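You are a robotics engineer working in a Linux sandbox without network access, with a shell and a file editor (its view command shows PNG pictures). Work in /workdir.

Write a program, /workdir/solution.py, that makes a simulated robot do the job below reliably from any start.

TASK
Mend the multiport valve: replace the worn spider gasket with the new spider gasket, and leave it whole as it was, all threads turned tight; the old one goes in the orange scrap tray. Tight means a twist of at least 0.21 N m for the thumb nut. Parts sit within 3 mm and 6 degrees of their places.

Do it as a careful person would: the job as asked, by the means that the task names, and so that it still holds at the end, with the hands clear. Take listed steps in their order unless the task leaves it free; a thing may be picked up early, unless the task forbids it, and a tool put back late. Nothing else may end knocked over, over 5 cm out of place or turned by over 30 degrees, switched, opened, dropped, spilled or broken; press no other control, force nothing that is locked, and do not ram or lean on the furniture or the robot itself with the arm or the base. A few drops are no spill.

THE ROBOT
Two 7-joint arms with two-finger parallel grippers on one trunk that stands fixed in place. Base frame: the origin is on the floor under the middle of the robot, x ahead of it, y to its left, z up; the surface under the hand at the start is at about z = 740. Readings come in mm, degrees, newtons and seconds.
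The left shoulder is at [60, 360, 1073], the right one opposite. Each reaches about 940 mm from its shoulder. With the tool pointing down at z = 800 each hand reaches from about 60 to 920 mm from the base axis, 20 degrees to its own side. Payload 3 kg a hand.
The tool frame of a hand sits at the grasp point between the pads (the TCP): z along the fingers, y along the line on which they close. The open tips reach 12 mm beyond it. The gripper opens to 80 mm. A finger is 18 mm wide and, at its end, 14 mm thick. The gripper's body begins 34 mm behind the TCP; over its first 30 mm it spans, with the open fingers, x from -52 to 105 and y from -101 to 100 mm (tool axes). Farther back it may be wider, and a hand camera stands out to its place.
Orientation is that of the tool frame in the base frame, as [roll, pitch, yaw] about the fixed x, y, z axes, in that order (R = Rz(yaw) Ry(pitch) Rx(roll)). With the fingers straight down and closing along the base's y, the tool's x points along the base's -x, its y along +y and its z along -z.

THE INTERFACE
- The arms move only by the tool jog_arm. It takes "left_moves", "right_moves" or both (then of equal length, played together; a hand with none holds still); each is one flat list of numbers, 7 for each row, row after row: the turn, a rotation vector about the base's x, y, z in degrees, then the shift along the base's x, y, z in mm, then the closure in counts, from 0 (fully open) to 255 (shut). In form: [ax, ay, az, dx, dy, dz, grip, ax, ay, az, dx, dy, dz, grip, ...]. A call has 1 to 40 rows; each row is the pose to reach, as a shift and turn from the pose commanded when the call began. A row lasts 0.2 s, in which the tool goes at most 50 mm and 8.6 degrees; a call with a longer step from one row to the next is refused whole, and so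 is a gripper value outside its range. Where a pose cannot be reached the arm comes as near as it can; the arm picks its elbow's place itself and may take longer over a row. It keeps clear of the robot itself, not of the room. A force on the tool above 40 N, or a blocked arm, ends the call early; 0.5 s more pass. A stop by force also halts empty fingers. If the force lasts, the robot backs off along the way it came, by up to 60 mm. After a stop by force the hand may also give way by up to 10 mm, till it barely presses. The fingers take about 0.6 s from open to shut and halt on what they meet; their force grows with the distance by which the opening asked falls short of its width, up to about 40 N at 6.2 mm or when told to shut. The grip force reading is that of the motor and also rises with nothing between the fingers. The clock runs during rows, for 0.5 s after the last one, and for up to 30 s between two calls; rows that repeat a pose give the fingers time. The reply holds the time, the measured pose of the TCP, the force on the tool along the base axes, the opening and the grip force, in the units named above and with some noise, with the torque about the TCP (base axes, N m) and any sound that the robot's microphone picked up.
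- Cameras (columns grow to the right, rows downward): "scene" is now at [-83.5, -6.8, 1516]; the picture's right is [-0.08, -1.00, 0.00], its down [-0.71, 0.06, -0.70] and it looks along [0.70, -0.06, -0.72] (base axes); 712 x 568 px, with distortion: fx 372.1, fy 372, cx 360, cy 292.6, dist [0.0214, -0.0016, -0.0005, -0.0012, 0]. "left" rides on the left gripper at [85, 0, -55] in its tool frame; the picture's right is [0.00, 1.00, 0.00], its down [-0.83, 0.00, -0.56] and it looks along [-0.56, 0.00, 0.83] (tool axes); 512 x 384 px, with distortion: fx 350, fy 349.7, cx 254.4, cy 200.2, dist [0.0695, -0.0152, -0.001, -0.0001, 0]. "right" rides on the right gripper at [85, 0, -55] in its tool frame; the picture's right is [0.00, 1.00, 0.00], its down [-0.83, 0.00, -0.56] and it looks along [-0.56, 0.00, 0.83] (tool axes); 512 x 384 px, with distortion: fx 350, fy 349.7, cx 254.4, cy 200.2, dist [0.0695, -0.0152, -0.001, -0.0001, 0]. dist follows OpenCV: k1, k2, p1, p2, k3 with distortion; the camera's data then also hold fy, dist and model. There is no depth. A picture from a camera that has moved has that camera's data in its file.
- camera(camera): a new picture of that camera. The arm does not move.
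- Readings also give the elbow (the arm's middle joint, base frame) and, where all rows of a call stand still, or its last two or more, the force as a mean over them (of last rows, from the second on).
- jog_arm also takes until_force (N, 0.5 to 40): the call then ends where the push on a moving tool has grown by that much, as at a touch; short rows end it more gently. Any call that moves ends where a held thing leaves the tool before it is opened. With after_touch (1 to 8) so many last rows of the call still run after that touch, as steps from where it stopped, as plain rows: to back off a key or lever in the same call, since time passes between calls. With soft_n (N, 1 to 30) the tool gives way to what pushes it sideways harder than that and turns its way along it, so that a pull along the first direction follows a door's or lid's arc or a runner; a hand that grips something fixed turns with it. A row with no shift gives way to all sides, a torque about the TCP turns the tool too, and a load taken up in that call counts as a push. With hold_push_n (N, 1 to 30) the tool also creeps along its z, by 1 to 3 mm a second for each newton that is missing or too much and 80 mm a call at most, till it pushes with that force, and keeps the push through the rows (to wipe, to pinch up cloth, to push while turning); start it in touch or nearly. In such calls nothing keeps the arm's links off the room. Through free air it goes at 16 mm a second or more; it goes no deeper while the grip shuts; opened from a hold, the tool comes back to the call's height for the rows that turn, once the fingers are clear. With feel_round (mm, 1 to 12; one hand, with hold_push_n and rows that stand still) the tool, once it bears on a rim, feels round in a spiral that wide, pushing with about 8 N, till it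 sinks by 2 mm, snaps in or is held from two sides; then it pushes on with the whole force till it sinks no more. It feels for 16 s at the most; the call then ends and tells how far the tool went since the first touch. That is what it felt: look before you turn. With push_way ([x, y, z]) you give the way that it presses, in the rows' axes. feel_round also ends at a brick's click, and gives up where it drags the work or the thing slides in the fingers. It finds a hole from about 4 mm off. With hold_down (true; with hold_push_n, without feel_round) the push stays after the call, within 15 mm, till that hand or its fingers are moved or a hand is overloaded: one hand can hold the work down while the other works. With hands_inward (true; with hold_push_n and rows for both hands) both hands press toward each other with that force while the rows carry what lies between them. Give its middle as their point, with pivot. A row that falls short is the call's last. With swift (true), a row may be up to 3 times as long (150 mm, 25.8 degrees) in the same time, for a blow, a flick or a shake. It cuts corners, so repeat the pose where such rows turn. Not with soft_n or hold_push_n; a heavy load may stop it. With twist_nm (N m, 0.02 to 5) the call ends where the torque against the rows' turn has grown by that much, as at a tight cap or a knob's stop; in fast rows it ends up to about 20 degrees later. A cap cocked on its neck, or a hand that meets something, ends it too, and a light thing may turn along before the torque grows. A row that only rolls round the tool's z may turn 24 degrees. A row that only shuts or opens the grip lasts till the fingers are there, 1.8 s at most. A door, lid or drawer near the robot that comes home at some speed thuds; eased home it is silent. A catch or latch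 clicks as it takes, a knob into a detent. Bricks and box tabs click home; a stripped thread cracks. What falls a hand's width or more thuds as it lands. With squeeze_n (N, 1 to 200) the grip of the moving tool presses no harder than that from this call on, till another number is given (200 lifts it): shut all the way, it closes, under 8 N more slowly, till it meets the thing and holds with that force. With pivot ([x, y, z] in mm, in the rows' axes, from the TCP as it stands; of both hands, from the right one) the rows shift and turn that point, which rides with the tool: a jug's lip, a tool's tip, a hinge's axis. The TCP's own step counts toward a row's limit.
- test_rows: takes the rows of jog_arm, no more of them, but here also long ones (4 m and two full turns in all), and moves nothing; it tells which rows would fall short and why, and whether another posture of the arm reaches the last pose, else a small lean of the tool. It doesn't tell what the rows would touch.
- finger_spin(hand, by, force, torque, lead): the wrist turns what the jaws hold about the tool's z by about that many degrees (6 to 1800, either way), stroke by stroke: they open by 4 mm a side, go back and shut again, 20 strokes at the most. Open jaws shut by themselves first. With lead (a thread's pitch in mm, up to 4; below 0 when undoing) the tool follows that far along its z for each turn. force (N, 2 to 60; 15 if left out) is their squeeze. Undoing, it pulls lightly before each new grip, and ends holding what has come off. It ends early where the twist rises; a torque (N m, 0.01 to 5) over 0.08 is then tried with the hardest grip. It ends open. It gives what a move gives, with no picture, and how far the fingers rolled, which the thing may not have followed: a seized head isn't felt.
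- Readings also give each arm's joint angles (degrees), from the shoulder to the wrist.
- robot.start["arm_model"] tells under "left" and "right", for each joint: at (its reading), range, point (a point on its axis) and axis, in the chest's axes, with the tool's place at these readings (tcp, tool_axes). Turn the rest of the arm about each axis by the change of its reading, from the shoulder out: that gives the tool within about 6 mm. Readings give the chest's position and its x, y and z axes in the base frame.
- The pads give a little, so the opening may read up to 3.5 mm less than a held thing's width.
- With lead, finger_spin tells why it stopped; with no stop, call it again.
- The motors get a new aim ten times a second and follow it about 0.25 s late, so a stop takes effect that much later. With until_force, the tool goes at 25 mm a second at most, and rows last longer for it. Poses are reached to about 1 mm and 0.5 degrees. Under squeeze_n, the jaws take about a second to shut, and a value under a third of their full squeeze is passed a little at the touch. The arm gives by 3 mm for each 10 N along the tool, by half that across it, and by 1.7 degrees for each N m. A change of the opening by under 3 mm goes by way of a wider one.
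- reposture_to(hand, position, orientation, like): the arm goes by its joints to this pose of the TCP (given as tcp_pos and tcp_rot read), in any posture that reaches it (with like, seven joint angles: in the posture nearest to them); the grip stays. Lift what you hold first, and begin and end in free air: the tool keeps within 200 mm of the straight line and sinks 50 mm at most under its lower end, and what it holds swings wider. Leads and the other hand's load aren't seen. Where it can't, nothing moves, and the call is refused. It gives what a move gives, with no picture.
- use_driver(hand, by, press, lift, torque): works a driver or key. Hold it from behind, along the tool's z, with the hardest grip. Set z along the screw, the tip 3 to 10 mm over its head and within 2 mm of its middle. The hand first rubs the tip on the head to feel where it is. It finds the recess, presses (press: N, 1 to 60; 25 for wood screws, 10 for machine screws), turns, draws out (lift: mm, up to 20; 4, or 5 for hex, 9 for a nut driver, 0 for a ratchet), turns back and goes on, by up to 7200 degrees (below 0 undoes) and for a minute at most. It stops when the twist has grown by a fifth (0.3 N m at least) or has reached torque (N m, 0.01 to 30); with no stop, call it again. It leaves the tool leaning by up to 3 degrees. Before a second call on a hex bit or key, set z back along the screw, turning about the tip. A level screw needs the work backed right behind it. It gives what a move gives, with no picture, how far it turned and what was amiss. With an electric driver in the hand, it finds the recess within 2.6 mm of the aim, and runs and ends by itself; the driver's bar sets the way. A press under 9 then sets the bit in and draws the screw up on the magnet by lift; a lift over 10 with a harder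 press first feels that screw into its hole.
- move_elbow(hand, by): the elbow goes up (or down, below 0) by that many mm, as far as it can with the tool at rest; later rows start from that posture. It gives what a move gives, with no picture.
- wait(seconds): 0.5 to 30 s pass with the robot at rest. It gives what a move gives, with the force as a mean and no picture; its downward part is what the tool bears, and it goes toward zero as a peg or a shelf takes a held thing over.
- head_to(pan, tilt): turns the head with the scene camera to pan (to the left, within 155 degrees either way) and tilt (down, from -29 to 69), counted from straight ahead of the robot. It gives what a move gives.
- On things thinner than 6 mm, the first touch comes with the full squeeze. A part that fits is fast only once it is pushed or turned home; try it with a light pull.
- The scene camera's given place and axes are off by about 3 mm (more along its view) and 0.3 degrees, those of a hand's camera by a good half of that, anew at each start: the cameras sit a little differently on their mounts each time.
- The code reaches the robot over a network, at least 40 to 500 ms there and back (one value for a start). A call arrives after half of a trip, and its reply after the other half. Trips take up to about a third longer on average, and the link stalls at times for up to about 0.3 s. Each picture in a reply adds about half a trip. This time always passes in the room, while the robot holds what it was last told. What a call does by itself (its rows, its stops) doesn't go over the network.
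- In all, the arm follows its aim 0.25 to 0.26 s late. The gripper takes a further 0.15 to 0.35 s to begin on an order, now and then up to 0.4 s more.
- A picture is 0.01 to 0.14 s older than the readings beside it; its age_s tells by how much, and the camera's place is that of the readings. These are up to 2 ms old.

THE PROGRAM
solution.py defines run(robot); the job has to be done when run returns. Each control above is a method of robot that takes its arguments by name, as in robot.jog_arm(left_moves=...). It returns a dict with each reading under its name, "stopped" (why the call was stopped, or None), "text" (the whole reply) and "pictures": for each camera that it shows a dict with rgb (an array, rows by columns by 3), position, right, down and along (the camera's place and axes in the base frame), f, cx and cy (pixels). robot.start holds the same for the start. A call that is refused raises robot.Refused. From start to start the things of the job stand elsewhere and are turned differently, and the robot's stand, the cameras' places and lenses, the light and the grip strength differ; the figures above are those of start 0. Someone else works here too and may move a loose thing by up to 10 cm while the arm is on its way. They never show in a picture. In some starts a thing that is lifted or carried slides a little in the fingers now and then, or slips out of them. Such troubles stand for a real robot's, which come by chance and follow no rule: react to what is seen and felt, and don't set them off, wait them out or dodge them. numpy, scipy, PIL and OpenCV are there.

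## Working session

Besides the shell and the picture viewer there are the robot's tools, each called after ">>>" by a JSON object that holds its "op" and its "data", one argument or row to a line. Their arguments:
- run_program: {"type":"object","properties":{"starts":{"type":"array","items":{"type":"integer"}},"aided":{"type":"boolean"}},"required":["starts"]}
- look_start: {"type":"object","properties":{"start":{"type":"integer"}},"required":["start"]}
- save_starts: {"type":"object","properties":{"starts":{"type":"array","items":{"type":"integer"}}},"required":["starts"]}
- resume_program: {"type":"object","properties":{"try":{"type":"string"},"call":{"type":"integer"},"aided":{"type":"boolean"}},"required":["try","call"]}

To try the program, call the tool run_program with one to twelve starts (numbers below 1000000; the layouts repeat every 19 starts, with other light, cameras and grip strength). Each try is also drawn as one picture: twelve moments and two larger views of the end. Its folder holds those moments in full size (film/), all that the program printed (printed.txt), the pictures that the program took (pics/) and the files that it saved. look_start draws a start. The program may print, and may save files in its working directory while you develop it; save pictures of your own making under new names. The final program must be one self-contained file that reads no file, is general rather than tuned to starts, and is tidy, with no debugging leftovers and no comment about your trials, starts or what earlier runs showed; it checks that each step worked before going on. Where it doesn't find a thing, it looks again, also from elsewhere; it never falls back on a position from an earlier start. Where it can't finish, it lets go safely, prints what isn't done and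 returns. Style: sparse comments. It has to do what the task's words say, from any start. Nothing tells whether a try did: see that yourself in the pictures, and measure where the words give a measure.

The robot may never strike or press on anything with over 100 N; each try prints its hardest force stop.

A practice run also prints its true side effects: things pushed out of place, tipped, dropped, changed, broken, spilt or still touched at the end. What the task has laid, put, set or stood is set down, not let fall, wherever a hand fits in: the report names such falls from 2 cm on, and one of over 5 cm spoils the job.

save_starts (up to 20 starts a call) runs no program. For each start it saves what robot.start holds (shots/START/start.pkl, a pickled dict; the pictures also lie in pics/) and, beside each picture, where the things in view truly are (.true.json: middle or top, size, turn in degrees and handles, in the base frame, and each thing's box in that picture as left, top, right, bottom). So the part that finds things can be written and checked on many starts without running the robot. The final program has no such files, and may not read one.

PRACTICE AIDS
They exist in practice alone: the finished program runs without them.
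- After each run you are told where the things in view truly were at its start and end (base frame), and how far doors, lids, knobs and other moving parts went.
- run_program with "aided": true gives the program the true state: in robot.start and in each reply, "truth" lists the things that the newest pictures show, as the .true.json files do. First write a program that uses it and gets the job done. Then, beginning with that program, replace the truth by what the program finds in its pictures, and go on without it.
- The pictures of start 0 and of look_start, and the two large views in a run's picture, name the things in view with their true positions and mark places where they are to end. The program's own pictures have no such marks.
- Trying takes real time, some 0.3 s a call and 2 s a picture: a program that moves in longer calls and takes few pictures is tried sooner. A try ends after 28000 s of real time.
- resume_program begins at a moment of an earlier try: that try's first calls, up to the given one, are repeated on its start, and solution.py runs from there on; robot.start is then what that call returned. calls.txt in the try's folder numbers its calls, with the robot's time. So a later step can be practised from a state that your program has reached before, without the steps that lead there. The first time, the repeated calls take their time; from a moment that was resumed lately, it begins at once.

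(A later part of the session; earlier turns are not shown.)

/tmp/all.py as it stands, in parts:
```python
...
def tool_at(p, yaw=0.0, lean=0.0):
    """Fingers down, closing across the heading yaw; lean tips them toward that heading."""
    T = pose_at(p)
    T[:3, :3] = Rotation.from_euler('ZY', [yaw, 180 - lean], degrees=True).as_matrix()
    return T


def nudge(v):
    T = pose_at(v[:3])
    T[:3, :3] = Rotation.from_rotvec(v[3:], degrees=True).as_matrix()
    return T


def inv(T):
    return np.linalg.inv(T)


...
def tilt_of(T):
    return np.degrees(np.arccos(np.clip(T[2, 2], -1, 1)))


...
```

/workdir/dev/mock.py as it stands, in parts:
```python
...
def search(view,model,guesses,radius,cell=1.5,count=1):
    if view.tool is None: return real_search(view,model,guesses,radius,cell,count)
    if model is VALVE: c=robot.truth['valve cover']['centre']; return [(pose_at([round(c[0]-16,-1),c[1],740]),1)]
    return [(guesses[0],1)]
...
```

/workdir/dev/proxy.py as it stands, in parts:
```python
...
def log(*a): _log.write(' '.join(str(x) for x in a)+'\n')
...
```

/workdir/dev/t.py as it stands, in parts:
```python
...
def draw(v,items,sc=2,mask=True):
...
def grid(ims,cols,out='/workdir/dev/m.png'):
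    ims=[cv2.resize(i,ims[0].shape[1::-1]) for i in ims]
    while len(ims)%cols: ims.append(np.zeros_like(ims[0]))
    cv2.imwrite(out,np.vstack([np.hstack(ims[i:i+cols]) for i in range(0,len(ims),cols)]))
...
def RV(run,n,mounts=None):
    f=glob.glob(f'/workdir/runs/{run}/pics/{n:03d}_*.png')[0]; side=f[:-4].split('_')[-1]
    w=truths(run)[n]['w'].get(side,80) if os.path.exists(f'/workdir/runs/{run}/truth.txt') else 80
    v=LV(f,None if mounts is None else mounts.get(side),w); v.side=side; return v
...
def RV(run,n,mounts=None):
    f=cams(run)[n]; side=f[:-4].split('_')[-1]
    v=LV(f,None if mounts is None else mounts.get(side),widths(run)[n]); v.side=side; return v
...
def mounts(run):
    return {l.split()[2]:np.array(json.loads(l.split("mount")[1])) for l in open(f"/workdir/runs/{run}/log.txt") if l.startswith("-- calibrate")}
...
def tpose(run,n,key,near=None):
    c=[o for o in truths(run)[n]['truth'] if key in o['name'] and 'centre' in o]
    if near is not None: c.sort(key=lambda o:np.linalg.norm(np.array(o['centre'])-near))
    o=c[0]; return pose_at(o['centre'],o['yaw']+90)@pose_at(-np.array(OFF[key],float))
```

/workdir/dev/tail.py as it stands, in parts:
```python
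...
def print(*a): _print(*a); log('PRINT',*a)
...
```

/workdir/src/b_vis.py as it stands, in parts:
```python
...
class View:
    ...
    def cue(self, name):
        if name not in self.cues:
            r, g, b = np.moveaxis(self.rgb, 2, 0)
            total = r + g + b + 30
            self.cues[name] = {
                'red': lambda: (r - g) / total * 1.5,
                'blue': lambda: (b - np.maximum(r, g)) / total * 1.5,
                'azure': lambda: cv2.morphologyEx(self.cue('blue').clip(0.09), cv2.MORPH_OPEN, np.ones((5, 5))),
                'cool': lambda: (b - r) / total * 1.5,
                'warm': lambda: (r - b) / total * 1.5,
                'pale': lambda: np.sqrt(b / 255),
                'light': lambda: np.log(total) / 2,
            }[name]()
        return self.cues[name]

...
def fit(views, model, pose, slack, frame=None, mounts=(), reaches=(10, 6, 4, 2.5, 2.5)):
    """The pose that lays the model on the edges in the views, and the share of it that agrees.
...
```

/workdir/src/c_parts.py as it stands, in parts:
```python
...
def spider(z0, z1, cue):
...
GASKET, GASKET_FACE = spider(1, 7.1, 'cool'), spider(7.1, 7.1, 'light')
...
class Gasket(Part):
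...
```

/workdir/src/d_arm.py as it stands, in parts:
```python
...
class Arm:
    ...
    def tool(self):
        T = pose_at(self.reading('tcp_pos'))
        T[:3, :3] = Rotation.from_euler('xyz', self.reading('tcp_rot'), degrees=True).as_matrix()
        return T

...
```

```bash
cd /workdir && n=$(grep -n 'sink new gasket False' runs/022_start5/log.txt | head -1 | cut -d: -f1); sed -n "$((n-20)),$((n+28))p" runs/022_start5/log.txt | cut -c1-230; grep -h 'regard' runs/022_start*/log.txt | cut -c1-200
```

```text
== seat new gasket
#183 563.9 jog right_m=19 p[754.7 19.8 865.7] r[-179.8 0.3 -144.2] F[-0.4 0.4 -0.5] Mz-0.01 w5.8 g38.0 j7 -3.3
#184 563.9 cam camera=right
-- regard new gasket slide [ 2.19 -0.02 -2.73] [-0.03 -4.29  0.25] q [0.46 0.49 0.47 0.25 0.47 0.22 0.44 0.48]  | est-true [-0.53 -1.55  6.01] dyaw -0.5 true [780.0, 39.0, 856.0] yaw 72.0 tilt 0
#185 566.5 jog right_m=6,until_f=6 p[754.1 20.5 841.6] r[-179.7 -4.3 -144.1] F[0.4 -0.4 0.2] Mz-0.01 w5.8 g38.0 j7 -5.5
#186 567.2 jog right_m=2 p[754.2 20.4 841.8] r[-179.7 -4.2 -144.1] F[0.1 0.0 -1.0] Mz0.0 w5.8 g38.0 j7 -5.5
     >> right hand out of reach, approached as far as the arm can: row 1 (row 1: the arm is stretched; short by 4.0 mm and 0.0 degrees)
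#187 568.4 jog right_m=2 p[754.2 20.2 842.7] r[-179.8 -4.3 -144.1] F[0.4 0.4 -0.5] Mz-0.01 w5.8 g37.9 j7 -5.7
#188 569.2 jog right_m=19,until_f=5 p[754.1 21.4 842.7] r[-179.8 -4.2 -144.1] F[-0.8 0.3 -0.7] Mz-0.01 w5.8 g37.9 j7 -5.7
     >> right hand out of reach, approached as far as the arm can: row 1 (row 1: the arm is stretched; short by 3.0 mm and 0.0 degrees)
#189 579.8 jog right_m=3,hold_pu=9,feel_ro=4,push_wa=[0, 0, -1] p[754.8 21.1 820.2] r[179.8 -3.7 -144.1] F[2.9 2.8 2.8] Mz0.03 w5.8 g38.0 j7 -5.7
     >> right hand out of reach, approached as far as the arm can: row 3 (row 3: the arm is stretched; short by 0.0 mm and 0.0 degrees) | the right tool went since the first touc
#190 580.9 jog right_m=8,until_f=5 p[755.2 21.4 818.5] r[179.8 -3.6 -144.1] F[1.2 1.5 -1.4] Mz0.01 w5.7 g38.2 j7 -6.3
     >> stopped in row 3 (right hand): the force on the tool changed by as much as was asked; the commanded pose now lies on the row's line, as far along as the tool got
#191 586.9 jog right_m=3,hold_pu=9,feel_ro=4,push_wa=[0, 0, -1] p[754.8 21.6 813.6] r[179.4 -2.9 -144.2] F[-0.5 -0.4 0.5] Mz0.01 w5.7 g38.2 j7 -6.1
     >> the right tool went since the first touch: [-1.4, -0.5, -2.3] | stopped in row 3 (right hand): it sank and bears again, or is held from two sides; the commanded pose is n
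#192 588.0 jog right_m=5,until_f=5 p[754.8 21.7 813.7] r[180.0 -2.7 -144.2] F[0.3 0.5 0.6] Mz-0.03 w5.8 g38.1 j7 -5.8
     >> stopped in row 3 (right hand): the force on the tool changed by as much as was asked; the commanded pose now lies on the row's line, as far along as the tool got
#193 591.6 jog right_m=3,hold_pu=9,feel_ro=4,push_wa=[0, 0, -1] p[754.4 21.3 813.4] r[-179.7 -2.0 -144.5] F[1.2 0.6 1.1] Mz0.04 w5.8 g38.1 j7 -5.3
     >> the right tool went since the first touch: [-0.7, -0.2, 0.0] | stopped in row 3 (right hand): it sank and bears again, or is held from two sides; the commanded pose is no
-- sink new gasket False off [-1.09 -0.56  3.29]
#194 593.7 jog right_m=7 p[755.2 20.7 845.7] r[179.9 -2.1 -144.5] F[-1.0 -0.4 -1.2] Mz-0.02 w5.8 g37.7 j7 -5.5
#195 594.7 jog right_m=3 p[755.1 21.0 857.1] r[179.9 -3.9 -144.0] F[0.1 0.4 -0.5] Mz-0.03 w5.8 g38.4 j7 -6.5
     >> right hand out of reach, approached as far as the arm can: row 1 (row 1: the arm is stretched; short by 4.0 mm and 1.0 degrees)
#196 594.7 cam camera=right
-- regard new gasket slide [1.01 0.38 0.2 ] [-0.04 -3.02 -0.17] q [0.4  0.36 0.39 0.35 0.39 0.24 0.48 0.38]  | est-true [-0.25  0.53  1.47] dyaw 0.2 true [780.0, 39.0, 846.0] yaw 72.0 tilt 2
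#197 596.7 jog right_m=4,until_f=6 p[753.8 21.3 846.4] r[-179.8 -3.0 -144.5] F[-0.2 1.2 -0.4] Mz-0.01 w5.7 g38.2 j7 -5.7
#198 597.6 jog right_m=2 p[754.9 20.6 844.4] r[179.7 -2.8 -144.4] F[-0.1 0.0 -0.5] Mz0.0 w5.7 g37.9 j7 -6.0
#199 598.6 jog right_m=2 p[755.2 21.3 845.7] r[-179.8 -3.0 -144.5] F[0.0 0.4 -0.2] Mz0.0 w5.7 g37.7 j7 -5.8
#200 602.8 jog right_m=19,until_f=5 p[756.0 21.4 815.2] r[-179.9 -3.0 -144.4] F[-1.1 -0.9 0.4] Mz0.06 w5.7 g38.0 j7 -6.0
     >> stopped in row 18 (right hand): the force on the tool changed by as much as was asked; the commanded pose now lies on the row's line, as far along as the tool got
-- sink new gasket True off [1.05 0.44 2.06]
#201 604.4 jog right_m=2 p[756.0 21.4 815.1] r[179.8 -3.3 -144.4] F[0.4 -0.9 0.3] Mz-0.01 w17.7 g0.0 j7 -6.2
#202 605.5 jog right_m=3 p[755.4 20.6 837.0] r[179.8 -3.4 -144.4] F[0.3 0.3 -1.1] Mz-0.03 w17.7 g0.0 j7 -6.1
#203 605.5 cam camera=right
== find new gasket
#204 613.9 jog right_m=36 p[763.7 30.6 1029.4] r[179.8 -30.3 29.0] F[1.0 -0.4 0.8] Mz-0.02 w80.2 g0.0 j7 -160.3
#205 613.9 cam camera=right
-- sightings [782.  40. 803.] t2 q0.95; [782.  40. 803.] t2 q0.95; [786.  42. 865.] t10 q0.55; [786.  42. 865.] t10 q0.55; [786.  40. 860.] t27 q0.44;
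#206 631.7 jog right_m=35 p[751.1 23.4 921.0] r[-180.0 -0.3 -151.1] F[-0.7 -0.5 -0.8] Mz-0.01 w80.2 g0.1 j7 1.1
#207 631.7 cam camera=right
   pair [781.32  39.95 802.93] tilt 0 q 0.83
   pair [781.32  39.95 802.93] tilt 0 q 0.83
   pair [785.2   42.77 864.43] tilt 9 q 0.11
   pair [785.2   42.75 864.36] tilt 9 q 0.11
   pair [785.32  40.32 859.7 ] tilt 26 q 0.10
-- found new gasket [781.34  39.95 799.43] yaw -0.2 tilt 0.4 axis [-0.01  0.    1.  ]  | est-true [ 0.32 -0.05 -1.07] dyaw -0.2 true [781.0, 40.0, 804.0] yaw 72.0 tilt 0
-- lies_at new gasket True [ 1.48  0.55 -1.06] yaw -0.0 tilt 0.4 q 0.26  | est-true [ 0.32 -0.05 -1.07] dyaw -0.2 true [781.0, 40.0, 804.0] yaw 72.0 tilt 0
== CHECKPOINT 8 call 207
-- regard handle slide [-0.57 -0.4   0.74] [-0.02 -0.41  0.01] q [1. 1. 1. 1. 1. 1. 1. 1.]  | est-true [ 0.41 -0.34  0.12] dyaw -0.1 true [636.0, 128.0, 799.0] yaw 0.0 tilt 1
-- regard thumb nut 1 slide [ 0.18  0.15 -0.94] [-0.07 -0.45 -0.  ] q [0.89 0.9  0.9  0.9  0.9  0.86 0.89 0.9 ]  | est-true [ 0.59 -0.64  0.84] dyaw 14.9 true [772.0, -302.0, 807.0] yaw 225.0 tilt 2
-- regard thumb nut 2 slide [-0.71 -0.44 -0.14] [ 0.04 -0.54  0.  ] q [0.96 0.96 0.96 0.96 0.96 0.96 0.96 0.96]  | est-true [ 0.48 -0.18  0.64] dyaw 12.8 true [771.0, -381.0, 808.0] yaw 197.0 tilt 0
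-- regard thumb nut 3 slide [-0.85 -0.56 -1.69] [ 0.06 -0.15  0.  ] q [0.98 0.98 0.99 0.99 0.98 1.   0.99 0.96]  | est-true [ 0.7  -0.85  0.99] dyaw -14.9 true [808.0, -441.0, 809.0] yaw 165.0 tilt 0
-- regard cover slide [-0.11 -0.48 -1.01] [ 0.07 -0.22  0.03] q [0.95 0.95 0.74 0.95 0.95 0.25 0.95 0.95]  | est-true [ 0.34 -0.43  0.93] dyaw -0.0 true [767.0, -709.0, 812.0] yaw 0.0 tilt 0
-- regard rotor slide [-0.55 -0.29 -0.23] [-0.    0.55  0.4 ] q [0.93 0.93 0.94 0.93 0.93 0.93 0.94 0.93]  | est-true [ 0.06  0.39 -0.07] dyaw -0.1 true [649.0, -311.0, 833.0] yaw 0.0 tilt 0
-- regard worn gasket slide [0. 0. 0.] [0. 0. 0.] q [0.28 0.27 0.26 0.1  0.21 0.13 0.26 0.29]  | est-true [ 0.75 -1.22 -0.12] dyaw 0.3 true [699.0, 288.0, 797.0] yaw 0.0 tilt 0
-- regard new gasket slide [ 0.24 -0.34  0.48] [-0.09 -1.16  0.2 ] q [0.68 0.69 0.6  0.3  0.61 0.23 0.69 0.63]  | est-true [0.51 0.44 1.27] dyaw 0.0 true [681.0, -110.0, 853.0] yaw 0.0 tilt 0
-- regard rotor slide [-0.72 -0.47  0.64] [ 0.17 -0.15  0.14] q [0.89 0.9  0.89 0.89 0.89 0.9  0.89 0.9 ]  | est-true [1.11 0.16 0.46] dyaw 0.1 true [681.0, -110.0, 896.0] yaw 0.0 tilt 0
-- regard cover slide [ 0.54 -0.45  0.65] [-0.1  -0.14  0.36] q [0.91 0.92 0.91 0.91 0.92 0.37 0.91 0.92]  | est-true [-0.24 -0.67  0.24] dyaw -0.1 true [697.0, -109.0, 922.0] yaw 0.0 tilt 0
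-- regard thumb nut 1 slide [-0.88 -0.23 -0.49] [-0.01 -0.8  -0.  ] q [0.94 0.94 0.94 0.94 0.94 0.08 0.94 0.94]  | est-true [ 0.8  -0.26  0.79] dyaw -14.3 true [772.0, -110.0, 888.0] yaw 224.0 tilt 1
-- regard thumb nut 2 slide [-2.72 -0.31  0.07] [ 0.01 -0.05  0.  ] q [0.99 0.99 0.99 0.99 0.99 0.   0.99 0.99]  | est-true [ 1.92  0.83 -0.56] dyaw 1.0 true [628.0, -34.0, 890.0] yaw 239.0 tilt 0
-- regard thumb nut 3 slide [-0.1  -0.36 -0.04] [ 0.03 -0.15  0.  ] q [0.95 0.94 0.96 0.96 0.95 0.98 0.96 0.95]  | est-true [0.64 0.52 0.44] dyaw 14.9 true [627.0, -187.0, 889.0] yaw 225.0 tilt 1
-- regard handle slide [-0.41 -0.34 -1.32] [0.   0.02 0.4 ] q [0.96 0.97 0.96 0.96 0.97 0.96 0.96 0.97]  | est-true [-0.79 -0.24  1.07] dyaw -0.3 true [645.0, -110.0, 927.0] yaw 0.0 tilt 0
-- regard handle slide [0.27 0.13 0.6 ] [0.   0.43 0.15] q [1. 1. 1. 1. 1. 1. 1. 1.]  | est-true [-0.19  0.81  0.14] dyaw -0.3 true [682.0, -458.0, 801.0] yaw 90.0 tilt 0
-- regard thumb nut 1 slide [-0.6  -0.05 -1.13] [-0.   0.2 -0. ] q [0.64 0.67 0.65 0.65 0.67 0.   0.68 0.64]  | est-true [-0.21  0.01  2.27] dyaw 5.3 true [681.0, 59.0, 808.0] yaw 85.0 tilt 1
-- regard thumb nut 2 slide [-5.19  0.32  2.54] [-0.02  0.35 -0.  ] q [0.85 0.82 0.98 0.96 0.82 0.91 0.98 0.84]  | est-true [ 2.22  4.12 -3.56] dyaw 13.2 true [670.0, 121.0, 810.0] yaw -13.0 tilt 0
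-- regard thumb nut 3 slide [-0.48  0.11 -2.28] [-0.   -0.42 -0.  ] q [0.96 0.96 0.96 0.95 0.96 0.05 0.95 0.96]  | est-true [0.88 0.04 0.58] dyaw -13.6 true [661.0, -229.0, 808.0] yaw 194.0 tilt 0
-- regard cover slide [0.7  0.08 0.07] [-0.06  0.16  0.49] q [0.95 0.95 0.95 0.95 0.95 0.23 0.95 0.95]  | est-true [ 0.21 -0.38  0.34] dyaw -0.2 true [788.0, -670.0, 812.0] yaw 0.0 tilt 0
-- regard rotor slide [-0.5  -0.05 -0.07] [ 0.12  0.12 -0.04] q [0.91 0.93 0.91 0.91 0.91 0.91 0.91 0.93]  | est-true [-0.33  0.52  0.27] dyaw 0.1 true [751.0, -312.0, 831.0] yaw 0.0 tilt 0
-- regard worn gasket slide [0. 0. 0.] [-0. -0.  0.] q [0.33 0.14 0.22 0.15 0.22 0.18 0.25 0.21]  | est-true [-1.23  0.3  -0.3 ] dyaw 0.3 true [798.0, 290.0, 796.0] yaw 0.0 tilt 0
-- regard new gasket slide [-1.49  0.18  0.61] [ 0.02 -0.55 -0.17] q [0.61 0.61 0.62 0.15 0.63 0.09 0.58 0.64]  | est-true [-0.39  0.57  1.32] dyaw -0.0 true [781.0, -110.0, 855.0] yaw 0.0 tilt 0
-- regard rotor slide [-0.42 -0.09 -1.23] [0.09 0.01 0.08] q [0.88 0.88 0.89 0.88 0.88 0.88 0.88 0.88]  | est-true [-0.39  0.78  1.02] dyaw 0.1 true [781.0, -111.0, 897.0] yaw 0.0 tilt 0
-- regard cover slide [0.29 0.16 0.85] [-0.26 -0.07  0.15] q [0.94 0.93 0.94 0.94 0.94 0.93 0.94 0.92]  | est-true [0.4  0.02 0.64] dyaw 0.1 true [795.0, -111.0, 923.0] yaw 0.0 tilt 0
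-- regard thumb nut 1 slide [-2.41  0.15  2.16] [-0.    0.45 -0.  ] q [0.64 0.64 0.74 0.74 0.64 0.1  0.6  0.68]  | est-true [-1.41 -0.46 -2.66] dyaw -1.0 true [873.0, -108.0, 889.0] yaw 151.0 tilt 1
-- regard thumb nut 2 slide [-1.11  0.02 -0.03] [ 0.01 -0.08  0.  ] q [0.96 0.94 0.96 0.96 0.94 0.   0.96 0.96]  | est-true [ 0.37 -1.26 -0.27] dyaw -5.2 true [728.0, -34.0, 889.0] yaw 245.0 tilt 0
-- regard thumb nut 3 slide [-1.61  0.23  1.7 ] [-0.02  0.42  0.  ] q [0.96 0.99 0.96 0.96 0.99 0.95 0.96 0.98]  | est-true [ 0.52  1.48 -0.09] dyaw -2.4 true [727.0, -186.0, 889.0] yaw 242.0 tilt 0
-- regard handle slide [-0.39  0.08  0.49] [-0.01 -0.06  0.52] q [1. 1. 1. 1. 1. 1. 1. 1.]  | est-true [-0.19 -0.1   0.62] dyaw 0.5 true [744.0, -110.0, 927.0] yaw -1.0 tilt 1
-- regard handle slide [-3.62 -0.4   0.9 ] [-0.03 -1.9  -0.24] q [0.89 0.85 0.93 0.91 0.97 0.9  1.   0.88]  | est-true [ 2.71 -0.58 -1.78] dyaw -0.1 true [715.0, 700.0, 801.0] yaw 0.0 tilt 0
-- regard thumb nut 1 slide [-0.07 -0.12 -0.22] [-0.    0.08 -0.  ] q [0.62 0.65 0.63 0.63 0.64 0.   0.65 0.62]  | est-true [-0.65 -0.47  0.46] dyaw 3.5 true [668.0, -112.0, 808.0] yaw 204.0 tilt 2
-- regard thumb nut 2 slide [-0.2   0.14 -0.58] [-0.06 -0.24 -0.  ] q [0.95 0.92 0.95 0.95 0.91 0.98 0.95 0.95]  | est-true [ 0.88  0.67 -0.32] dyaw 13.7 true [728.0, 759.0, 808.0] yaw -14.0 tilt 1
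-- regard thumb nut 3 slide [ 0.59  0.   -0.75] [-0.03 -0.5  -0.  ] q [0.9  0.9  0.9  0.9  0.87 0.91 0.91 0.9 ]  | est-true [ 0.07 -0.21  1.55] dyaw 10.7 true [660.0, 380.0, 807.0] yaw 259.0 tilt 0
-- regard cover slide [ 0.5  -0.07 -0.07] [-0.12  0.07 -0.09] q [0.92 0.92 0.92 0.92 0.92 0.37 0.92 0.92]  | est-true [-0.92  0.05  0.86] dyaw -0.4 true [737.0, 251.0, 813.0] yaw 0.0 tilt 0
-- regard rotor slide [ 1.5   0.2  -0.57] [-0.2  -0.31  0.35] q [0.88 0.88 0.88 0.88 0.88 0.88 0.88 0.88]  | est-true [0.37 0.36 1.27] dyaw -0.4 true [709.0, 611.0, 832.0] yaw 0.0 tilt 0
-- regard worn gasket slide [-2.13 -0.15 -0.3 ] [-0.1  -0.36  0.11] q [0.51 0.12 0.53 0.29 0.53 0.16 0.5  0.5 ]  | est-true [ 0.22 -0.55  0.76] dyaw -0.5 true [801.0, 444.0, 796.0] yaw 72.0 tilt 0
-- regard new gasket slide [ 2.19 -0.02 -2.73] [-0.03 -4.29  0.25] q [0.46 0.49 0.47 0.25 0.47 0.22 0.44 0.48]  | est-true [-0.53 -1.55  6.01] dyaw -0.5 true [780.0, 39.0, 856.0] yaw 72.0 tilt 0
-- regard new gasket slide [1.01 0.38 0.2 ] [-0.04 -3.02 -0.17] q [0.4  0.36 0.39 0.35 0.39 0.24 0.48 0.38]  | est-true [-0.25  0.53  1.47] dyaw 0.2 true [780.0, 39.0, 846.0] yaw 72.0 tilt 2
-- regard rotor slide [ 0.08  0.09 -0.86] [-0.09  0.02  0.08] q [0.9 0.9 0.9 0.9 0.9 0.9 0.9 0.9]  | est-true [0.07 0.59 0.36] dyaw 0.4 true [779.0, 40.0, 896.0] yaw -1.0 tilt 0
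-- regard cover slide [-0.26 -0.08  0.08] [ 0.01 -0.19  0.01] q [0.94 0.42 0.94 0.94 0.94 0.31 0.94 0.94]  | est-true [-0.05  0.02  1.2 ] dyaw -0.0 true [797.0, 42.0, 922.0] yaw 0.0 tilt 0
-- regard thumb nut 1 slide [-3.28 -0.02  1.43] [-0.    0.26  0.  ] q [0.56 0.61 0.65 0.62 0.61 0.15 0.56 0.6 ]  | est-true [-1.24  0.78 -3.09] dyaw 9.5 true [872.0, 40.0, 891.0] yaw 170.0 tilt 0
-- regard thumb nut 1 slide [ 0.17 -0.14 -0.92] [0.   0.41 0.  ] q [0.68 0.62 0.56 0.56 0.62 0.06 0.64 0.68]  | est-true [-0.16 -0.46  2.18] dyaw 11.1 true [871.0, 39.0, 891.0] yaw -74.0 tilt 1
-- regard thumb nut 2 slide [-1.17 -0.16 -0.25] [ 0.03 -0.7   0.  ] q [0.97 0.97 0.99 0.99 0.97 0.   0.99 0.97]  | est-true [-0.31  0.05  1.35] dyaw 13.9 true [728.0, 113.0, 889.0] yaw 226.0 tilt 0
-- regard thumb nut 3 slide [ 0.47 -0.2  -0.51] [ 0.04  0.12 -0.  ] q [0.96 0.95 0.98 0.98 0.95 0.01 0.98 0.96]  | est-true [0.07 0.07 0.81] dyaw -7.7 true [726.0, -35.0, 891.0] yaw 218.0 tilt 1
-- regard handle slide [-0.03 -0.05  0.14] [-0.   -0.13  0.13] q [1.   0.99 1.   1.   0.99 0.99 1.   0.99]  | est-true [-1.37  0.34  1.04] dyaw -0.4 true [746.0, 40.0, 926.0] yaw 0.0 tilt 0
-- regard handle slide [-1.54 -0.54  0.43] [-0.01 -0.04  0.39] q [1. 1. 1. 1. 1. 1. 1. 1.]  | est-true [-0.84 -1.03  0.92] dyaw -0.3 true [790.0, 645.0, 802.0] yaw -90.0 tilt 0
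-- regard thumb nut 1 slide [-0.26 -0.27 -1.04] [-0.    0.38 -0.  ] q [0.64 0.67 0.62 0.62 0.67 0.   0.64 0.64]  | est-true [ 0.   -0.21  0.57] dyaw 3.5 true [629.0, -130.0, 807.0] yaw 146.0 tilt 1
-- regard thumb nut 2 slide [ 0.3  -0.15 -0.95] [-0.05 -0.83 -0.  ] q [0.95 0.95 0.95 0.94 0.95 0.95 0.95 0.94]  | est-true [ 0.52 -0.03  0.05] dyaw 11.9 true [828.0, 219.0, 807.0] yaw -72.0 tilt 1
-- regard thumb nut 3 slide [-0.4  -0.41 -1.25] [ 0.05 -0.53  0.  ] q [0.97 0.97 0.97 0.96 0.97 0.96 0.97 0.97]  | est-true [ 0.62 -0.31  1.25] dyaw 12.6 true [730.0, 739.0, 807.0] yaw -73.0 tilt 0
-- regard cover slide [ 0.41 -0.37  0.12] [-0.03 -0.4   0.17] q [0.91 0.91 0.91 0.91 0.91 0.32 0.91 0.91]  | est-true [-1.08 -0.03  0.81] dyaw -0.4 true [687.0, 249.0, 813.0] yaw 0.0 tilt 0
-- regard rotor slide [ 0.8  -0.22 -0.09] [0.1  0.05 0.16] q [0.85 0.85 0.84 0.85 0.84 0.85 0.84 0.85]  | est-true [-0.38  0.91  0.79] dyaw -0.3 true [679.0, 629.0, 831.0] yaw 0.0 tilt 0
-- regard worn gasket slide [0. 0. 0.] [0. 0. 0.] q [0.39 0.38 0.12 0.4  0.14 0.13 0.34 0.38]  | est-true [-0.01 -0.7   0.06] dyaw -0.3 true [748.0, 439.0, 798.0] yaw 72.0 tilt 0
-- regard new gasket slide [0.46 0.11 0.15] [-0.19 -0.45  0.25] q [0.57 0.57 0.58 0.27 0.53 0.22 0.54 0.59]  | est-true [-0.01  0.75  1.06] dyaw -0.7 true [730.0, 38.0, 855.0] yaw 0.0 tilt 0
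-- regard rotor slide [ 0.19 -0.12 -0.18] [0.04 0.08 0.33] q [0.91 0.92 0.91 0.91 0.91 0.92 0.91 0.91]  | est-true [-0.52  0.75  0.58] dyaw 0.4 true [730.0, 40.0, 895.0] yaw -1.0 tilt 0
-- regard cover slide [ 1.36 -0.35 -0.11] [ 0.1  -0.04  0.15] q [0.91 0.91 0.91 0.91 0.91 0.3  0.91 0.91]  | est-true [-1.14 -0.24  0.55] dyaw -0.4 true [746.0, 40.0, 924.0] yaw 0.0 tilt 0
-- regard thumb nut 1 slide [ 0.44 -0.32 -0.09] [-0.    0.27 -0.  ] q [0.6  0.62 0.46 0.44 0.62 0.   0.54 0.52]  | est-true [0.69 0.34 1.  ] dyaw 9.8 true [822.0, 39.0, 890.0] yaw 110.0 tilt 0
-- regard thumb nut 2 slide [-0.06 -0.31  1.05] [ 0.02 -0.07  0.  ] q [0.92 0.92 0.94 0.94 0.92 0.04 0.94 0.92]  | est-true [0.01 0.02 0.35] dyaw -6.0 true [678.0, 114.0, 890.0] yaw 246.0 tilt 1
-- regard thumb nut 3 slide [-0.79 -0.47  0.06] [ 0.05 -0.03  0.  ] q [0.95 0.92 0.95 0.94 0.95 0.01 0.96 0.92]  | est-true [ 0.35 -0.21  0.44] dyaw -4.9 true [677.0, -36.0, 889.0] yaw 215.0 tilt 1
-- regard handle slide [ 0.21 -0.35  0.11] [-0.02  0.13  0.06] q [1. 1. 1. 1. 1. 1. 1. 1.]  | est-true [-0.73  0.2   0.73] dyaw -0.3 true [694.0, 39.0, 926.0] yaw 0.0 tilt 0
```

```bash
cd /workdir && cat dev/mock.py; grep -h 'regard' runs/01[5-9]_*/log.txt runs/02[01]_*/log.txt | python3 -c "
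import sys,re,numpy as np
for l in sys.stdin:
    m=re.search(r'slide \[(.*?)\] \[(.*?)\].*est-true \[(.*?)\]',l)
    if not m: continue
    s,r,e=[np.array(x.split(),float) for x in m.groups()]
    if np.linalg.norm(s)>2.5 or np.linalg.norm(r)>1.5 or np.linalg.norm(e)>2.5: print(l[:230].rstrip())
"
```

```text
# geometry-only dry run: real scene picture, ideal arms, no contacts
import sys,pickle,glob,json,time
import numpy as np
np.set_printoptions(precision=1,suppress=True,linewidth=200)
for f in sorted(glob.glob('/workdir/src/*.py')): exec(compile(open(f).read(),f,'exec'))
real_search,real_fit=search,fit
class Fake:
    class Refused(Exception): pass
    def __init__(s,n):
        s.start=pickle.load(open(f'/workdir/shots/{n}/start.pkl','rb')); s.r=dict(s.start); s.t=0; s.calls=0; s.pics=0; s.width=0; s.spun=0; s.minspare=99
        s.home=(sorted(glob.glob(f'/workdir/runs/016_start{n}/pics/*scene.png'))+[None,None])[1]
        s.truth={o['name']:o for o in json.load(open(glob.glob(f'/workdir/shots/{n}/pics/*scene.true.json')[0]))['things']}
    def head_to(s,**k): pass
    def camera(s,camera):
        s.pics+=1; p=dict(s.start['pictures'][camera])
        if camera=='scene' and s.home: p=json.load(open(s.home.replace('.png','.json'))); p['rgb']=cv2.imread(s.home)[:,:,::-1].copy()
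        if camera!='scene':
            a=getattr(job,camera); C=a.tool@a.eye; p.update(position=C[:3,3],right=C[:3,0],down=C[:3,1],along=C[:3,2])
        return {'pictures':{camera:p}}
    def jog_arm(s,**k):
        side='left' if 'left_moves' in k else 'right'; a=getattr(job,side); rows=np.array(k[side+'_moves']).reshape(-1,7); assert len(rows)<=40
        T0=a.tool; last=T0; stopped=None; s.calls+=1; s.t+=.7+.2*len(rows)
        for r in rows:
            T=np.eye(4); T[:3,:3]=Rotation.from_rotvec(r[:3],degrees=True).as_matrix()@T0[:3,:3]; T[:3,3]=T0[:3,3]+r[3:6]
            v=Rotation.from_matrix((inv(last)@T)[:3,:3]).as_rotvec(degrees=True); m=3 if k.get('swift') else 1
            assert np.linalg.norm(T[:3,3]-last[:3,3])<=50*m and (np.linalg.norm(v)<=8.6*m or (flat(v)<.01 and abs(v[2])<=24)),(v,k.keys())
            if a.spare(T)<-3: s.minspare=min(s.minspare,a.spare(T))
            if 'twist_nm' in k:
                if s.spun>2100: stopped='twist'; T=last; break
                s.spun+=np.linalg.norm(v)
            last=T
        if k.get('until_force')==4: T[2,3]+=8; stopped='force'
        if k.get('until_force')==3.5: T[2,3]+=10; stopped='force'
        if k.get('until_force')==5 and a.load: T[2,3]+=5; stopped='force'; s.spun=0
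        s.r=dict(s.r); s.r[side+'_moment']=[0,0,-.4]
        s.r=dict(s.r); s.r[side+'_tcp_pos']=T[:3,3]; s.r[side+'_tcp_rot']=Rotation.from_matrix(T[:3,:3]).as_euler('xyz',degrees=True)
        w=80*(1-rows[-1,6]/255); s.r[side+'_grip_width']=w if w>1 else s.width
        j=list(s.r[side+'_joint angles']); j[6]=a.sign*(a.aim(T)[1]-a.bearing(T[:3,3])); s.r[side+'_joint angles']=j
        s.r['stopped']=stopped; s.r['text']=''
        return s.r
def search(view,model,guesses,radius,cell=1.5,count=1):
    if view.tool is None: return real_search(view,model,guesses,radius,cell,count)
    if model is VALVE: c=robot.truth['valve cover']['centre']; return [(pose_at([round(c[0]-16,-1),c[1],740]),1)]
    return [(guesses[0],1)]
def fit(views,model,pose,*a,**k):
    return real_fit(views,model,pose,*a,**k) if views[0].tool is None else (pose,.9)
class J(Job):
    def spot(s,view,thing,guess): return guess
    def take(s,part): robot.width=part.width; Job.take(s,part)
    def find(s,part): raise Impasse('find')
    def tour(s,arm,pose,stops):
        r=Job.tour(s,arm,pose,stops); tours.append(len(r)); return r
    def choose_grip(s,part):
        Job.choose_grip(s,part); arm=part.arm; p,y,l=arm.aim(part.pose@part.grip)
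        if VERB: print('   grip',part.name,arm.side,p,round(y),round(l),round(arm.spare(part.pose@part.grip)))
        if abs(l)>4: spots.append(f'<{part.name[:5]} {l:.0f}>')
    def swing(s,arm,p,lean):
        r=Job.swing(s,arm,p,lean)
        if abs(lean)>4: spots.append(f'swing {r[1]-r[0]:.0f}')
        return r
    def vacancy(s,part):
        t=time.time(); r=Job.vacancy(s,part); parked.append(placed(part.posts,r)); spots.append(f'{part.name[:6]}{(r[:2,3]-s.valve[:2,3]).round()}'); s.tv=max(getattr(s,'tv',0),time.time()-t); return r
VERB=len(sys.argv)==2
import cv2
ims=[]
for n in map(int,sys.argv[1:]):
    robot=Fake(n); job=J(robot); spots=[]; parked=[]; tours=[]
    try: job.work()
    except Impasse as m: print('FAIL',m)
    print(n,job.valve[:2,3],job.handle.arm.side,tours,'t',round(robot.t),'calls',robot.calls,'pics',robot.pics,'minspare',round(robot.minspare),'plan s',round(getattr(job,'tv',0),1),' '.join(spots),flush=True)
    sc=.6; im=top2(robot,job,sc) if 0 else None
    if robot.home:
        v=View(robot.camera('scene')['pictures']['scene'],job.scene_mount); V=job.valve[:3,3]
        g=lambda n,h:(h-(np.arange(int(n*sc))+.5)/sc)
        Y,X=np.meshgrid(g(1700,850),g(500,270)); P=np.c_[X.ravel(),Y.ravel(),0*X.ravel()]+V
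        uv=v.project(P).reshape(X.shape+(2,)).astype(np.float32); im=cv2.remap(v.rgb[:,:,::-1].astype(np.uint8),uv[...,0],uv[...,1],1)
        im[(job.room(P[:,:2])<3).reshape(X.shape)]//=2
        px=lambda x,y:(int((850-y+V[1])*sc),int((270-x+V[0])*sc))
        cv2.circle(im,px(*job.handle.arm.shoulder[:2]),int(785*sc),(0,255,255),1)
        for x,y,r,_ in np.vstack([job.fixtures[1:]]+parked): cv2.circle(im,px(x,y),int(r*sc),(0,255,0),1)
        cv2.imwrite(f'/tmp/plan{n}.png',im)
-- regard handle slide [-3.66 -0.42  0.86] [-0.02 -0.67 -0.37] q [1. 1. 1. 1. 1. 1. 1.]  | est-true [ 2.73  1.3  -0.4 ] dyaw -0.1 true [633.0, 85.0, 811.0] yaw 45.0 tilt 0
-- regard handle slide [-4.69  0.31  2.44] [-0.02  0.12  0.49] q [1.   1.   1.   1.   0.99 1.   1.  ]  | est-true [-1.15  3.08 -1.01] dyaw -0.7 true [660.0, 65.0, 814.0] yaw 90.0 tilt 0
-- regard handle slide [-2.74  0.3   0.7 ] [ 0.03  0.28 -0.08] q [1. 1. 1. 1. 1. 1. 1.]  | est-true [ 1.63  0.06 -0.28] dyaw 0.1 true [715.0, 251.0, 811.0] yaw 0.0 tilt 0
-- regard handle slide [-2.87  0.09  0.82] [-0.01 -1.06  0.02] q [1. 1. 1. 1. 1. 1. 1.]  | est-true [ 1.39  1.61 -0.62] dyaw -0.1 true [663.0, -506.0, 811.0] yaw 45.0 tilt 0
-- regard rotor slide [ 1.51 -0.15  0.48] [-0.02 -1.63  0.43] q [0.54 0.53 0.51 0.54 0.51 0.51 0.51]  | est-true [-0.12 -3.96  0.94] dyaw -2.5 true [681.0, -107.0, 884.0] yaw 2.0 tilt 0
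-- regard thumb nut 3 slide [ 0.33 -0.34 -1.49] [ 0.04 -0.89  0.  ] q [0.94 0.94 0.94 0.95 0.92 0.94 0.92]  | est-true [-0.3  -1.29  2.39] dyaw 11.2 true [628.0, -186.0, 879.0] yaw 49.0 tilt 0
-- regard thumb nut 2 slide [-2.5   0.95  0.57] [-0.05  0.15  0.  ] q [1.   0.99 1.   1.   0.99 1.   1.  ]  | est-true [-0.34  1.57  0.05] dyaw -3.3 true [661.0, -237.0, 818.0] yaw 63.0 tilt 0
-- regard rotor slide [ 3.17 -1.19 -5.37] [ 0.47  0.77 -0.14] q [0.44 0.39 0.45 0.38 0.47 0.44 0.39]  | est-true [-1.6   3.98  6.08] dyaw -0.1 true [680.0, 641.0, 842.0] yaw 0.0 tilt 0
-- regard thumb nut 1 slide [ 2.03 -0.36 15.65] [ 0.04 -1.25  0.  ] q [0.08 0.53 0.05 0.8  0.03 0.81 0.05 0.08]  | est-true [-1.18 -0.4   3.05] dyaw 14.8 true [772.0, -303.0, 789.0] yaw 225.0 tilt 0
-- regard thumb nut 2 slide [-1.96 -0.51 -1.95] [ 0.06 -0.56  0.  ] q [0.98 0.98 0.99 0.99 0.98 1.   0.99 0.98]  | est-true [ 0.93 -0.05  0.55] dyaw 8.9 true [771.0, -380.0, 808.0] yaw 201.0 tilt 1
-- regard new gasket slide [-0.05 -0.4  -0.59] [-0.12 -1.71  0.3 ] q [0.71 0.72 0.64 0.28 0.67 0.22 0.64 0.63]  | est-true [0.29 0.58 1.35] dyaw -0.4 true [681.0, -109.0, 855.0] yaw 0.0 tilt 1
-- regard cover slide [-0.04 -0.46  2.93] [-0.02 -0.17  1.6 ] q [0.89 0.29 0.88 0.89 0.89 0.88 0.88 0.89]  | est-true [-0.21 -0.73  0.92] dyaw -0.6 true [698.0, -110.0, 922.0] yaw -1.0 tilt 0
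-- regard thumb nut 1 slide [-4.16  0.13  2.06] [ 0.   -0.31 -0.  ] q [0.54 0.57 0.6  0.6  0.52 0.   0.58 0.6 ]  | est-true [-1.74 -0.04 -3.05] dyaw -12.1 true [669.0, -207.0, 809.0] yaw 102.0 tilt 1
-- regard thumb nut 1 slide [ 1.59  0.59 -2.4 ] [-0.   -0.18  0.  ] q [0.62 0.67 0.54 0.58 0.67 0.16 0.68 0.58]  | est-true [ 1.12 -0.62  2.87] dyaw 12.4 true [871.0, -59.0, 891.0] yaw 107.0 tilt 0
-- regard thumb nut 2 slide [-2.43  0.96 -0.56] [-0.1  -0.02 -0.  ] q [0.97 0.82 0.97 0.97 0.82 0.01 0.96 0.96]  | est-true [ 0.31  1.34 -0.35] dyaw 7.8 true [728.0, 16.0, 892.0] yaw 172.0 tilt 0
-- regard new gasket slide [-1.08  0.08  1.05] [-0.02 -1.57 -0.28] q [0.7  0.72 0.72 0.18 0.72 0.21 0.65 0.71]  | est-true [-0.57  0.2   2.71] dyaw -0.0 true [681.0, 41.0, 855.0] yaw 0.0 tilt 1
```

```bash
cd /workdir && cat > dev/w10.py <<'E'
exec(open('/workdir/dev/t.py').read())
def regards(runs,key):
    for run in runs:
        L=open(f'/workdir/runs/{run}/log.txt').read().split('\n'); M=mounts(run)
        for i,l in enumerate(L):
            if l.startswith('-- regard '+key):
                n=int(L[i-1].split()[0][1:]); yield run,n,RV(run,n,M),l
if __name__=='__main__':
    ims=[]
    for run,n,v,l in regards(['022_start5','022_start0','022_start7'],'new gasket'):
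        T=tpose(run,n,'new'); ims.append(draw(v,[(GASKET_FACE,T)],sc=1)); 
    for run,n,v,l in regards(['022_start5','022_start0'],'worn gasket'):
        T=tpose(run,n,'worn'); ims.append(draw(v,[(GASKET,T)],sc=1)); 
    grid(ims,3)
E
python3 dev/w10.py
```

```text
(no output)
```

View /workdir/dev/m.png

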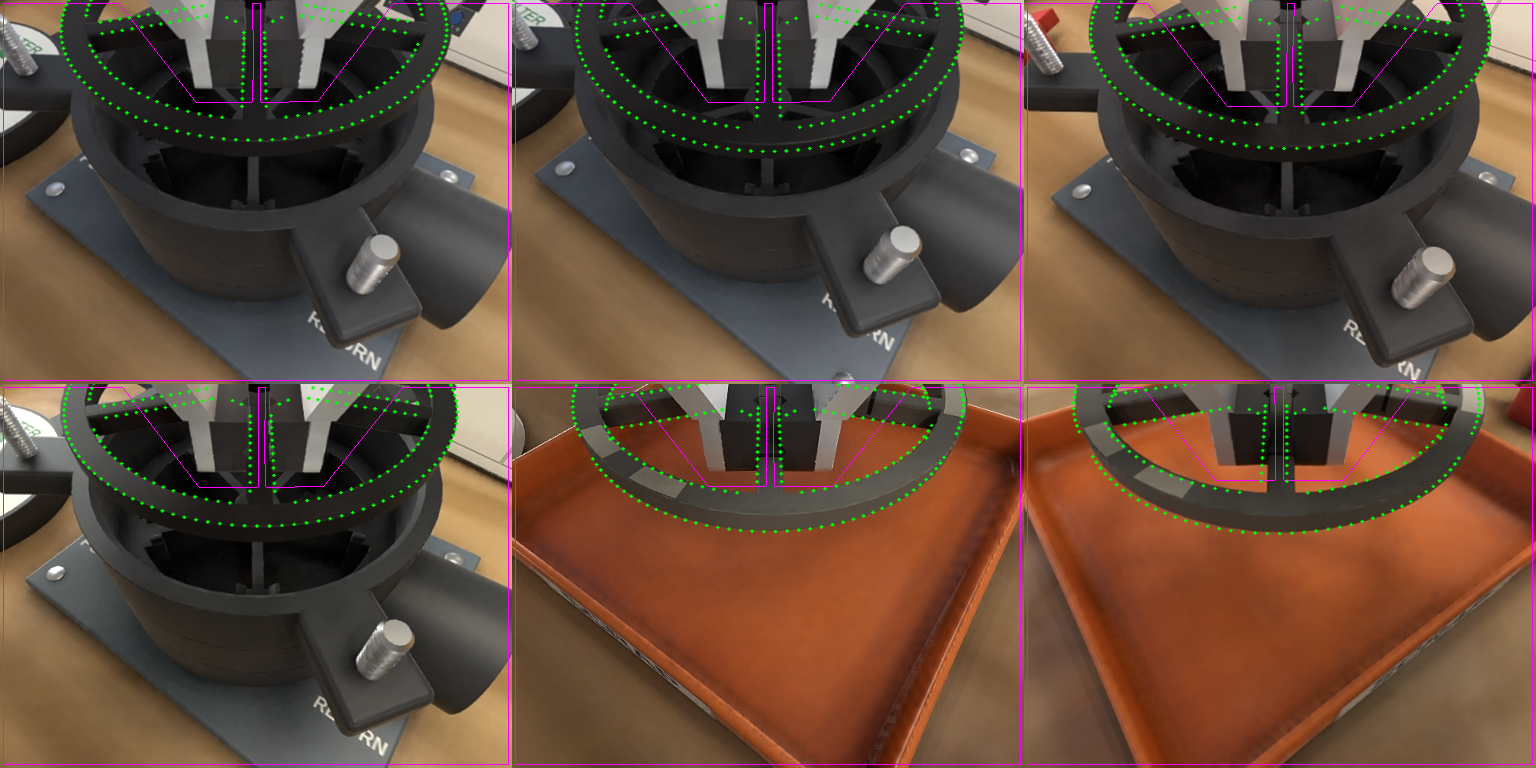

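```bash
cd /workdir && python3 - <<'E'
p='src/b_vis.py'; s=open(p).read()
s=s.replace("""                'light': lambda: np.log(total) / 2,
""","""                'light': lambda: np.log(total) / 2,
                'dim': lambda: -np.log(r + 10) / 2,
""")
open(p,'w').write(s)
E
cat > dev/w11.py <<'E'
__name__='x'
exec(open('/workdir/dev/w10.py').read())
runs=[f'021_start{s}' for s in (0,2,12,17)]+[f'022_start{s}' for s in (0,5,7,13)]
G=Gasket('g')
ims=[]
for key,k in (('new gasket','new'),('worn gasket','worn')):
  for run,n,v,l in regards(runs,key):
    T=tpose(run,n,k); out=''
    nominal=v.tool@inv(tool_at((32,0,12.5),180))
    for name,model in (('face',GASKET_FACE),('dim',spider(1,7.1,'dim')),('ring',spider(1,7.1,'dim')[:1])):
      res=[]
      for x,z,tip in ((0,0,0),(3,0,0),(0,3,0),(0,0,4)):
        start=v.tool@nudge([x,0,z,0,tip,0])@inv(v.tool)@nominal
        P,q=fit([v],model,start,G.slide,v.tool,reaches=(20,12,7,4,2.5,2.5)); res.append((P,q))
      P,q=res[0]
      out+=f' | {name} e{(P[:3,3]-T[:3,3]).round(1)} t{tilt_of(P):.1f} q{q:.2f} sp{max(np.linalg.norm((p-P)[:3,3]) for p,_ in res):.1f}'
      if name=='dim': ims.append(draw(v,[(model,P)],sc=1))
    print(run[:3],run[9:],k,(nominal[:3,3]-T[:3,3]).round(1),out)
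grid(ims[:9:2]+ims[-1:],3)
E
python3 dev/w11.py
```

```text
021 0 new [ 0.1  0.3 -0.2]  | face e[0.  0.  1.4] t1.6 q0.71 sp0.3 | dim e[-0.8 -0.3  0.6] t0.4 q0.42 sp0.6 | ring e[-0.7 -0.2  0.9] t0.5 q0.51 sp1.1
021 2 new [-2.7 -2.3 -0.3]  | face e[-0.4 -0.5  0.7] t0.7 q0.68 sp3.2 | dim e[-1.  -1.1  2.2] t6.4 q0.23 sp3.6 | ring e[-1.  -1.   0.6] t0.6 q0.55 sp5.1
021 12 new [-0.7 -0.6  2.2]  | face e[ 0.1 -0.7  6.1] t4.4 q0.58 sp3.6 | dim e[-0.2 -0.4  0.9] t0.9 q0.42 sp2.6 | ring e[-0.1 -0.3  1.2] t0.5 q0.48 sp0.1
021 17 new [-2.1 -0.2  2.9]  | face e[-0.5  0.8  1.8] t1.1 q0.67 sp0.1 | dim e[-1.   0.3  1.8] t0.5 q0.39 sp3.0 | ring e[-1.   0.3  1.9] t0.5 q0.47 sp0.1
022 0 new [0.9 0.6 1. ]  | face e[0.6 0.4 1. ] t1.2 q0.68 sp0.0 | dim e[-0.3 -0.3  0.6] t0.9 q0.42 sp0.0 | ring e[-0.2 -0.2  0.8] t0.7 q0.48 sp0.0
022 5 new [ 1.3 -0.2  1.1]  | face e[-0.3 -1.5  6. ] t4.8 q0.45 sp1.4 | dim e[-0.6 -1.3 -1.1] t7.4 q0.33 sp1.7 | ring e[-0.2 -1.   0.3] t5.8 q0.58 sp0.7
022 5 new [0.8 0.6 0.3]  | face e[-0.2  0.4  1.6] t0.9 q0.49 sp0.1 | dim e[-1.1 -0.3  1.1] t2.9 q0.26 sp0.7 | ring e[-0.6  0.1  0.5] t8.2 q0.64 sp0.9
022 7 new [0.7 0.2 1. ]  | face e[-0.5  0.1  1.3] t1.0 q0.57 sp0.1 | dim e[-1.  -0.2  0.4] t0.9 q0.50 sp0.0 | ring e[-1.  -0.2  0.6] t0.7 q0.53 sp0.4
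022 13 new [-1.  -0.6  1.4]  | face e[-0.1  0.2  0.7] t0.5 q0.61 sp0.0 | dim e[-0.6 -0.3  0.6] t0.9 q0.36 sp2.9 | ring e[-0.6 -0.3  0.7] t0.7 q0.45 sp0.1
021 0 worn [-1.5 -0.2 -0.6]  | face e[-0.3 -1.  -0. ] t0.4 q0.32 sp0.1 | dim e[-1.  -0.3 -0. ] t0.8 q0.87 sp0.0 | ring e[-1.1 -0.3  0.5] t0.5 q0.96 sp0.1
021 2 worn [-0.9  1.1  0.8]  | face e[-0.7  1.   0.3] t0.6 q0.28 sp0.1 | dim e[-1.1  0.9 -0.1] t0.7 q0.92 sp0.0 | ring e[-1.2  1.   0.1] t0.7 q0.98 sp0.3
021 12 worn [ 1.  -1.1  7.5]  | face e[ 0.8 -0.6  2.7] t8.1 q0.18 sp2.3 | dim e[-0.5  1.1  0.7] t0.8 q0.75 sp0.1 | ring e[-0.6  1.   0.9] t0.6 q0.93 sp0.0
021 17 worn [ 0.7 -0.1  1.9]  | face e[ 0.3 -0.7  1.1] t1.0 q0.50 sp0.1 | dim e[-0.2 -1.1  0.7] t0.6 q0.85 sp0.0 | ring e[-0.3 -1.1  0.9] t0.6 q0.90 sp0.0
022 0 worn [ 0.3 -1.4  0.2]  | face e[-0.3 -1.5  0.4] t1.0 q0.29 sp0.0 | dim e[-1.  -1.   0.6] t0.4 q0.83 sp0.0 | ring e[-1.1 -0.9  1.5] t0.6 q0.91 sp0.1
022 5 worn [-1.5 -1.9  0.8]  | face e[ 0.2 -0.6  0.7] t0.7 q0.52 sp0.2 | dim e[-0.4 -0.9  0.6] t0.8 q0.89 sp0.1 | ring e[-0.5 -1.   1.1] t0.5 q0.93 sp0.1
022 7 worn [-0.1 -1.1  1. ]  | face e[-0.2 -1.6 -0.1] t0.5 q0.38 sp0.1 | dim e[-0.7 -1.7  0.6] t0.4 q0.91 sp0.0 | ring e[-0.7 -1.8  1.1] t0.5 q0.97 sp0.0
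022 13 worn [ 0.3 -1.   7.2]  | face e[ 0.7 -1.2  2.6] t7.5 q0.18 sp4.8 | dim e[-0.7  0.4  0.6] t0.8 q0.75 sp0.0 | ring e[-0.6  0.3  1.1] t0.4 q0.93 sp0.0
```

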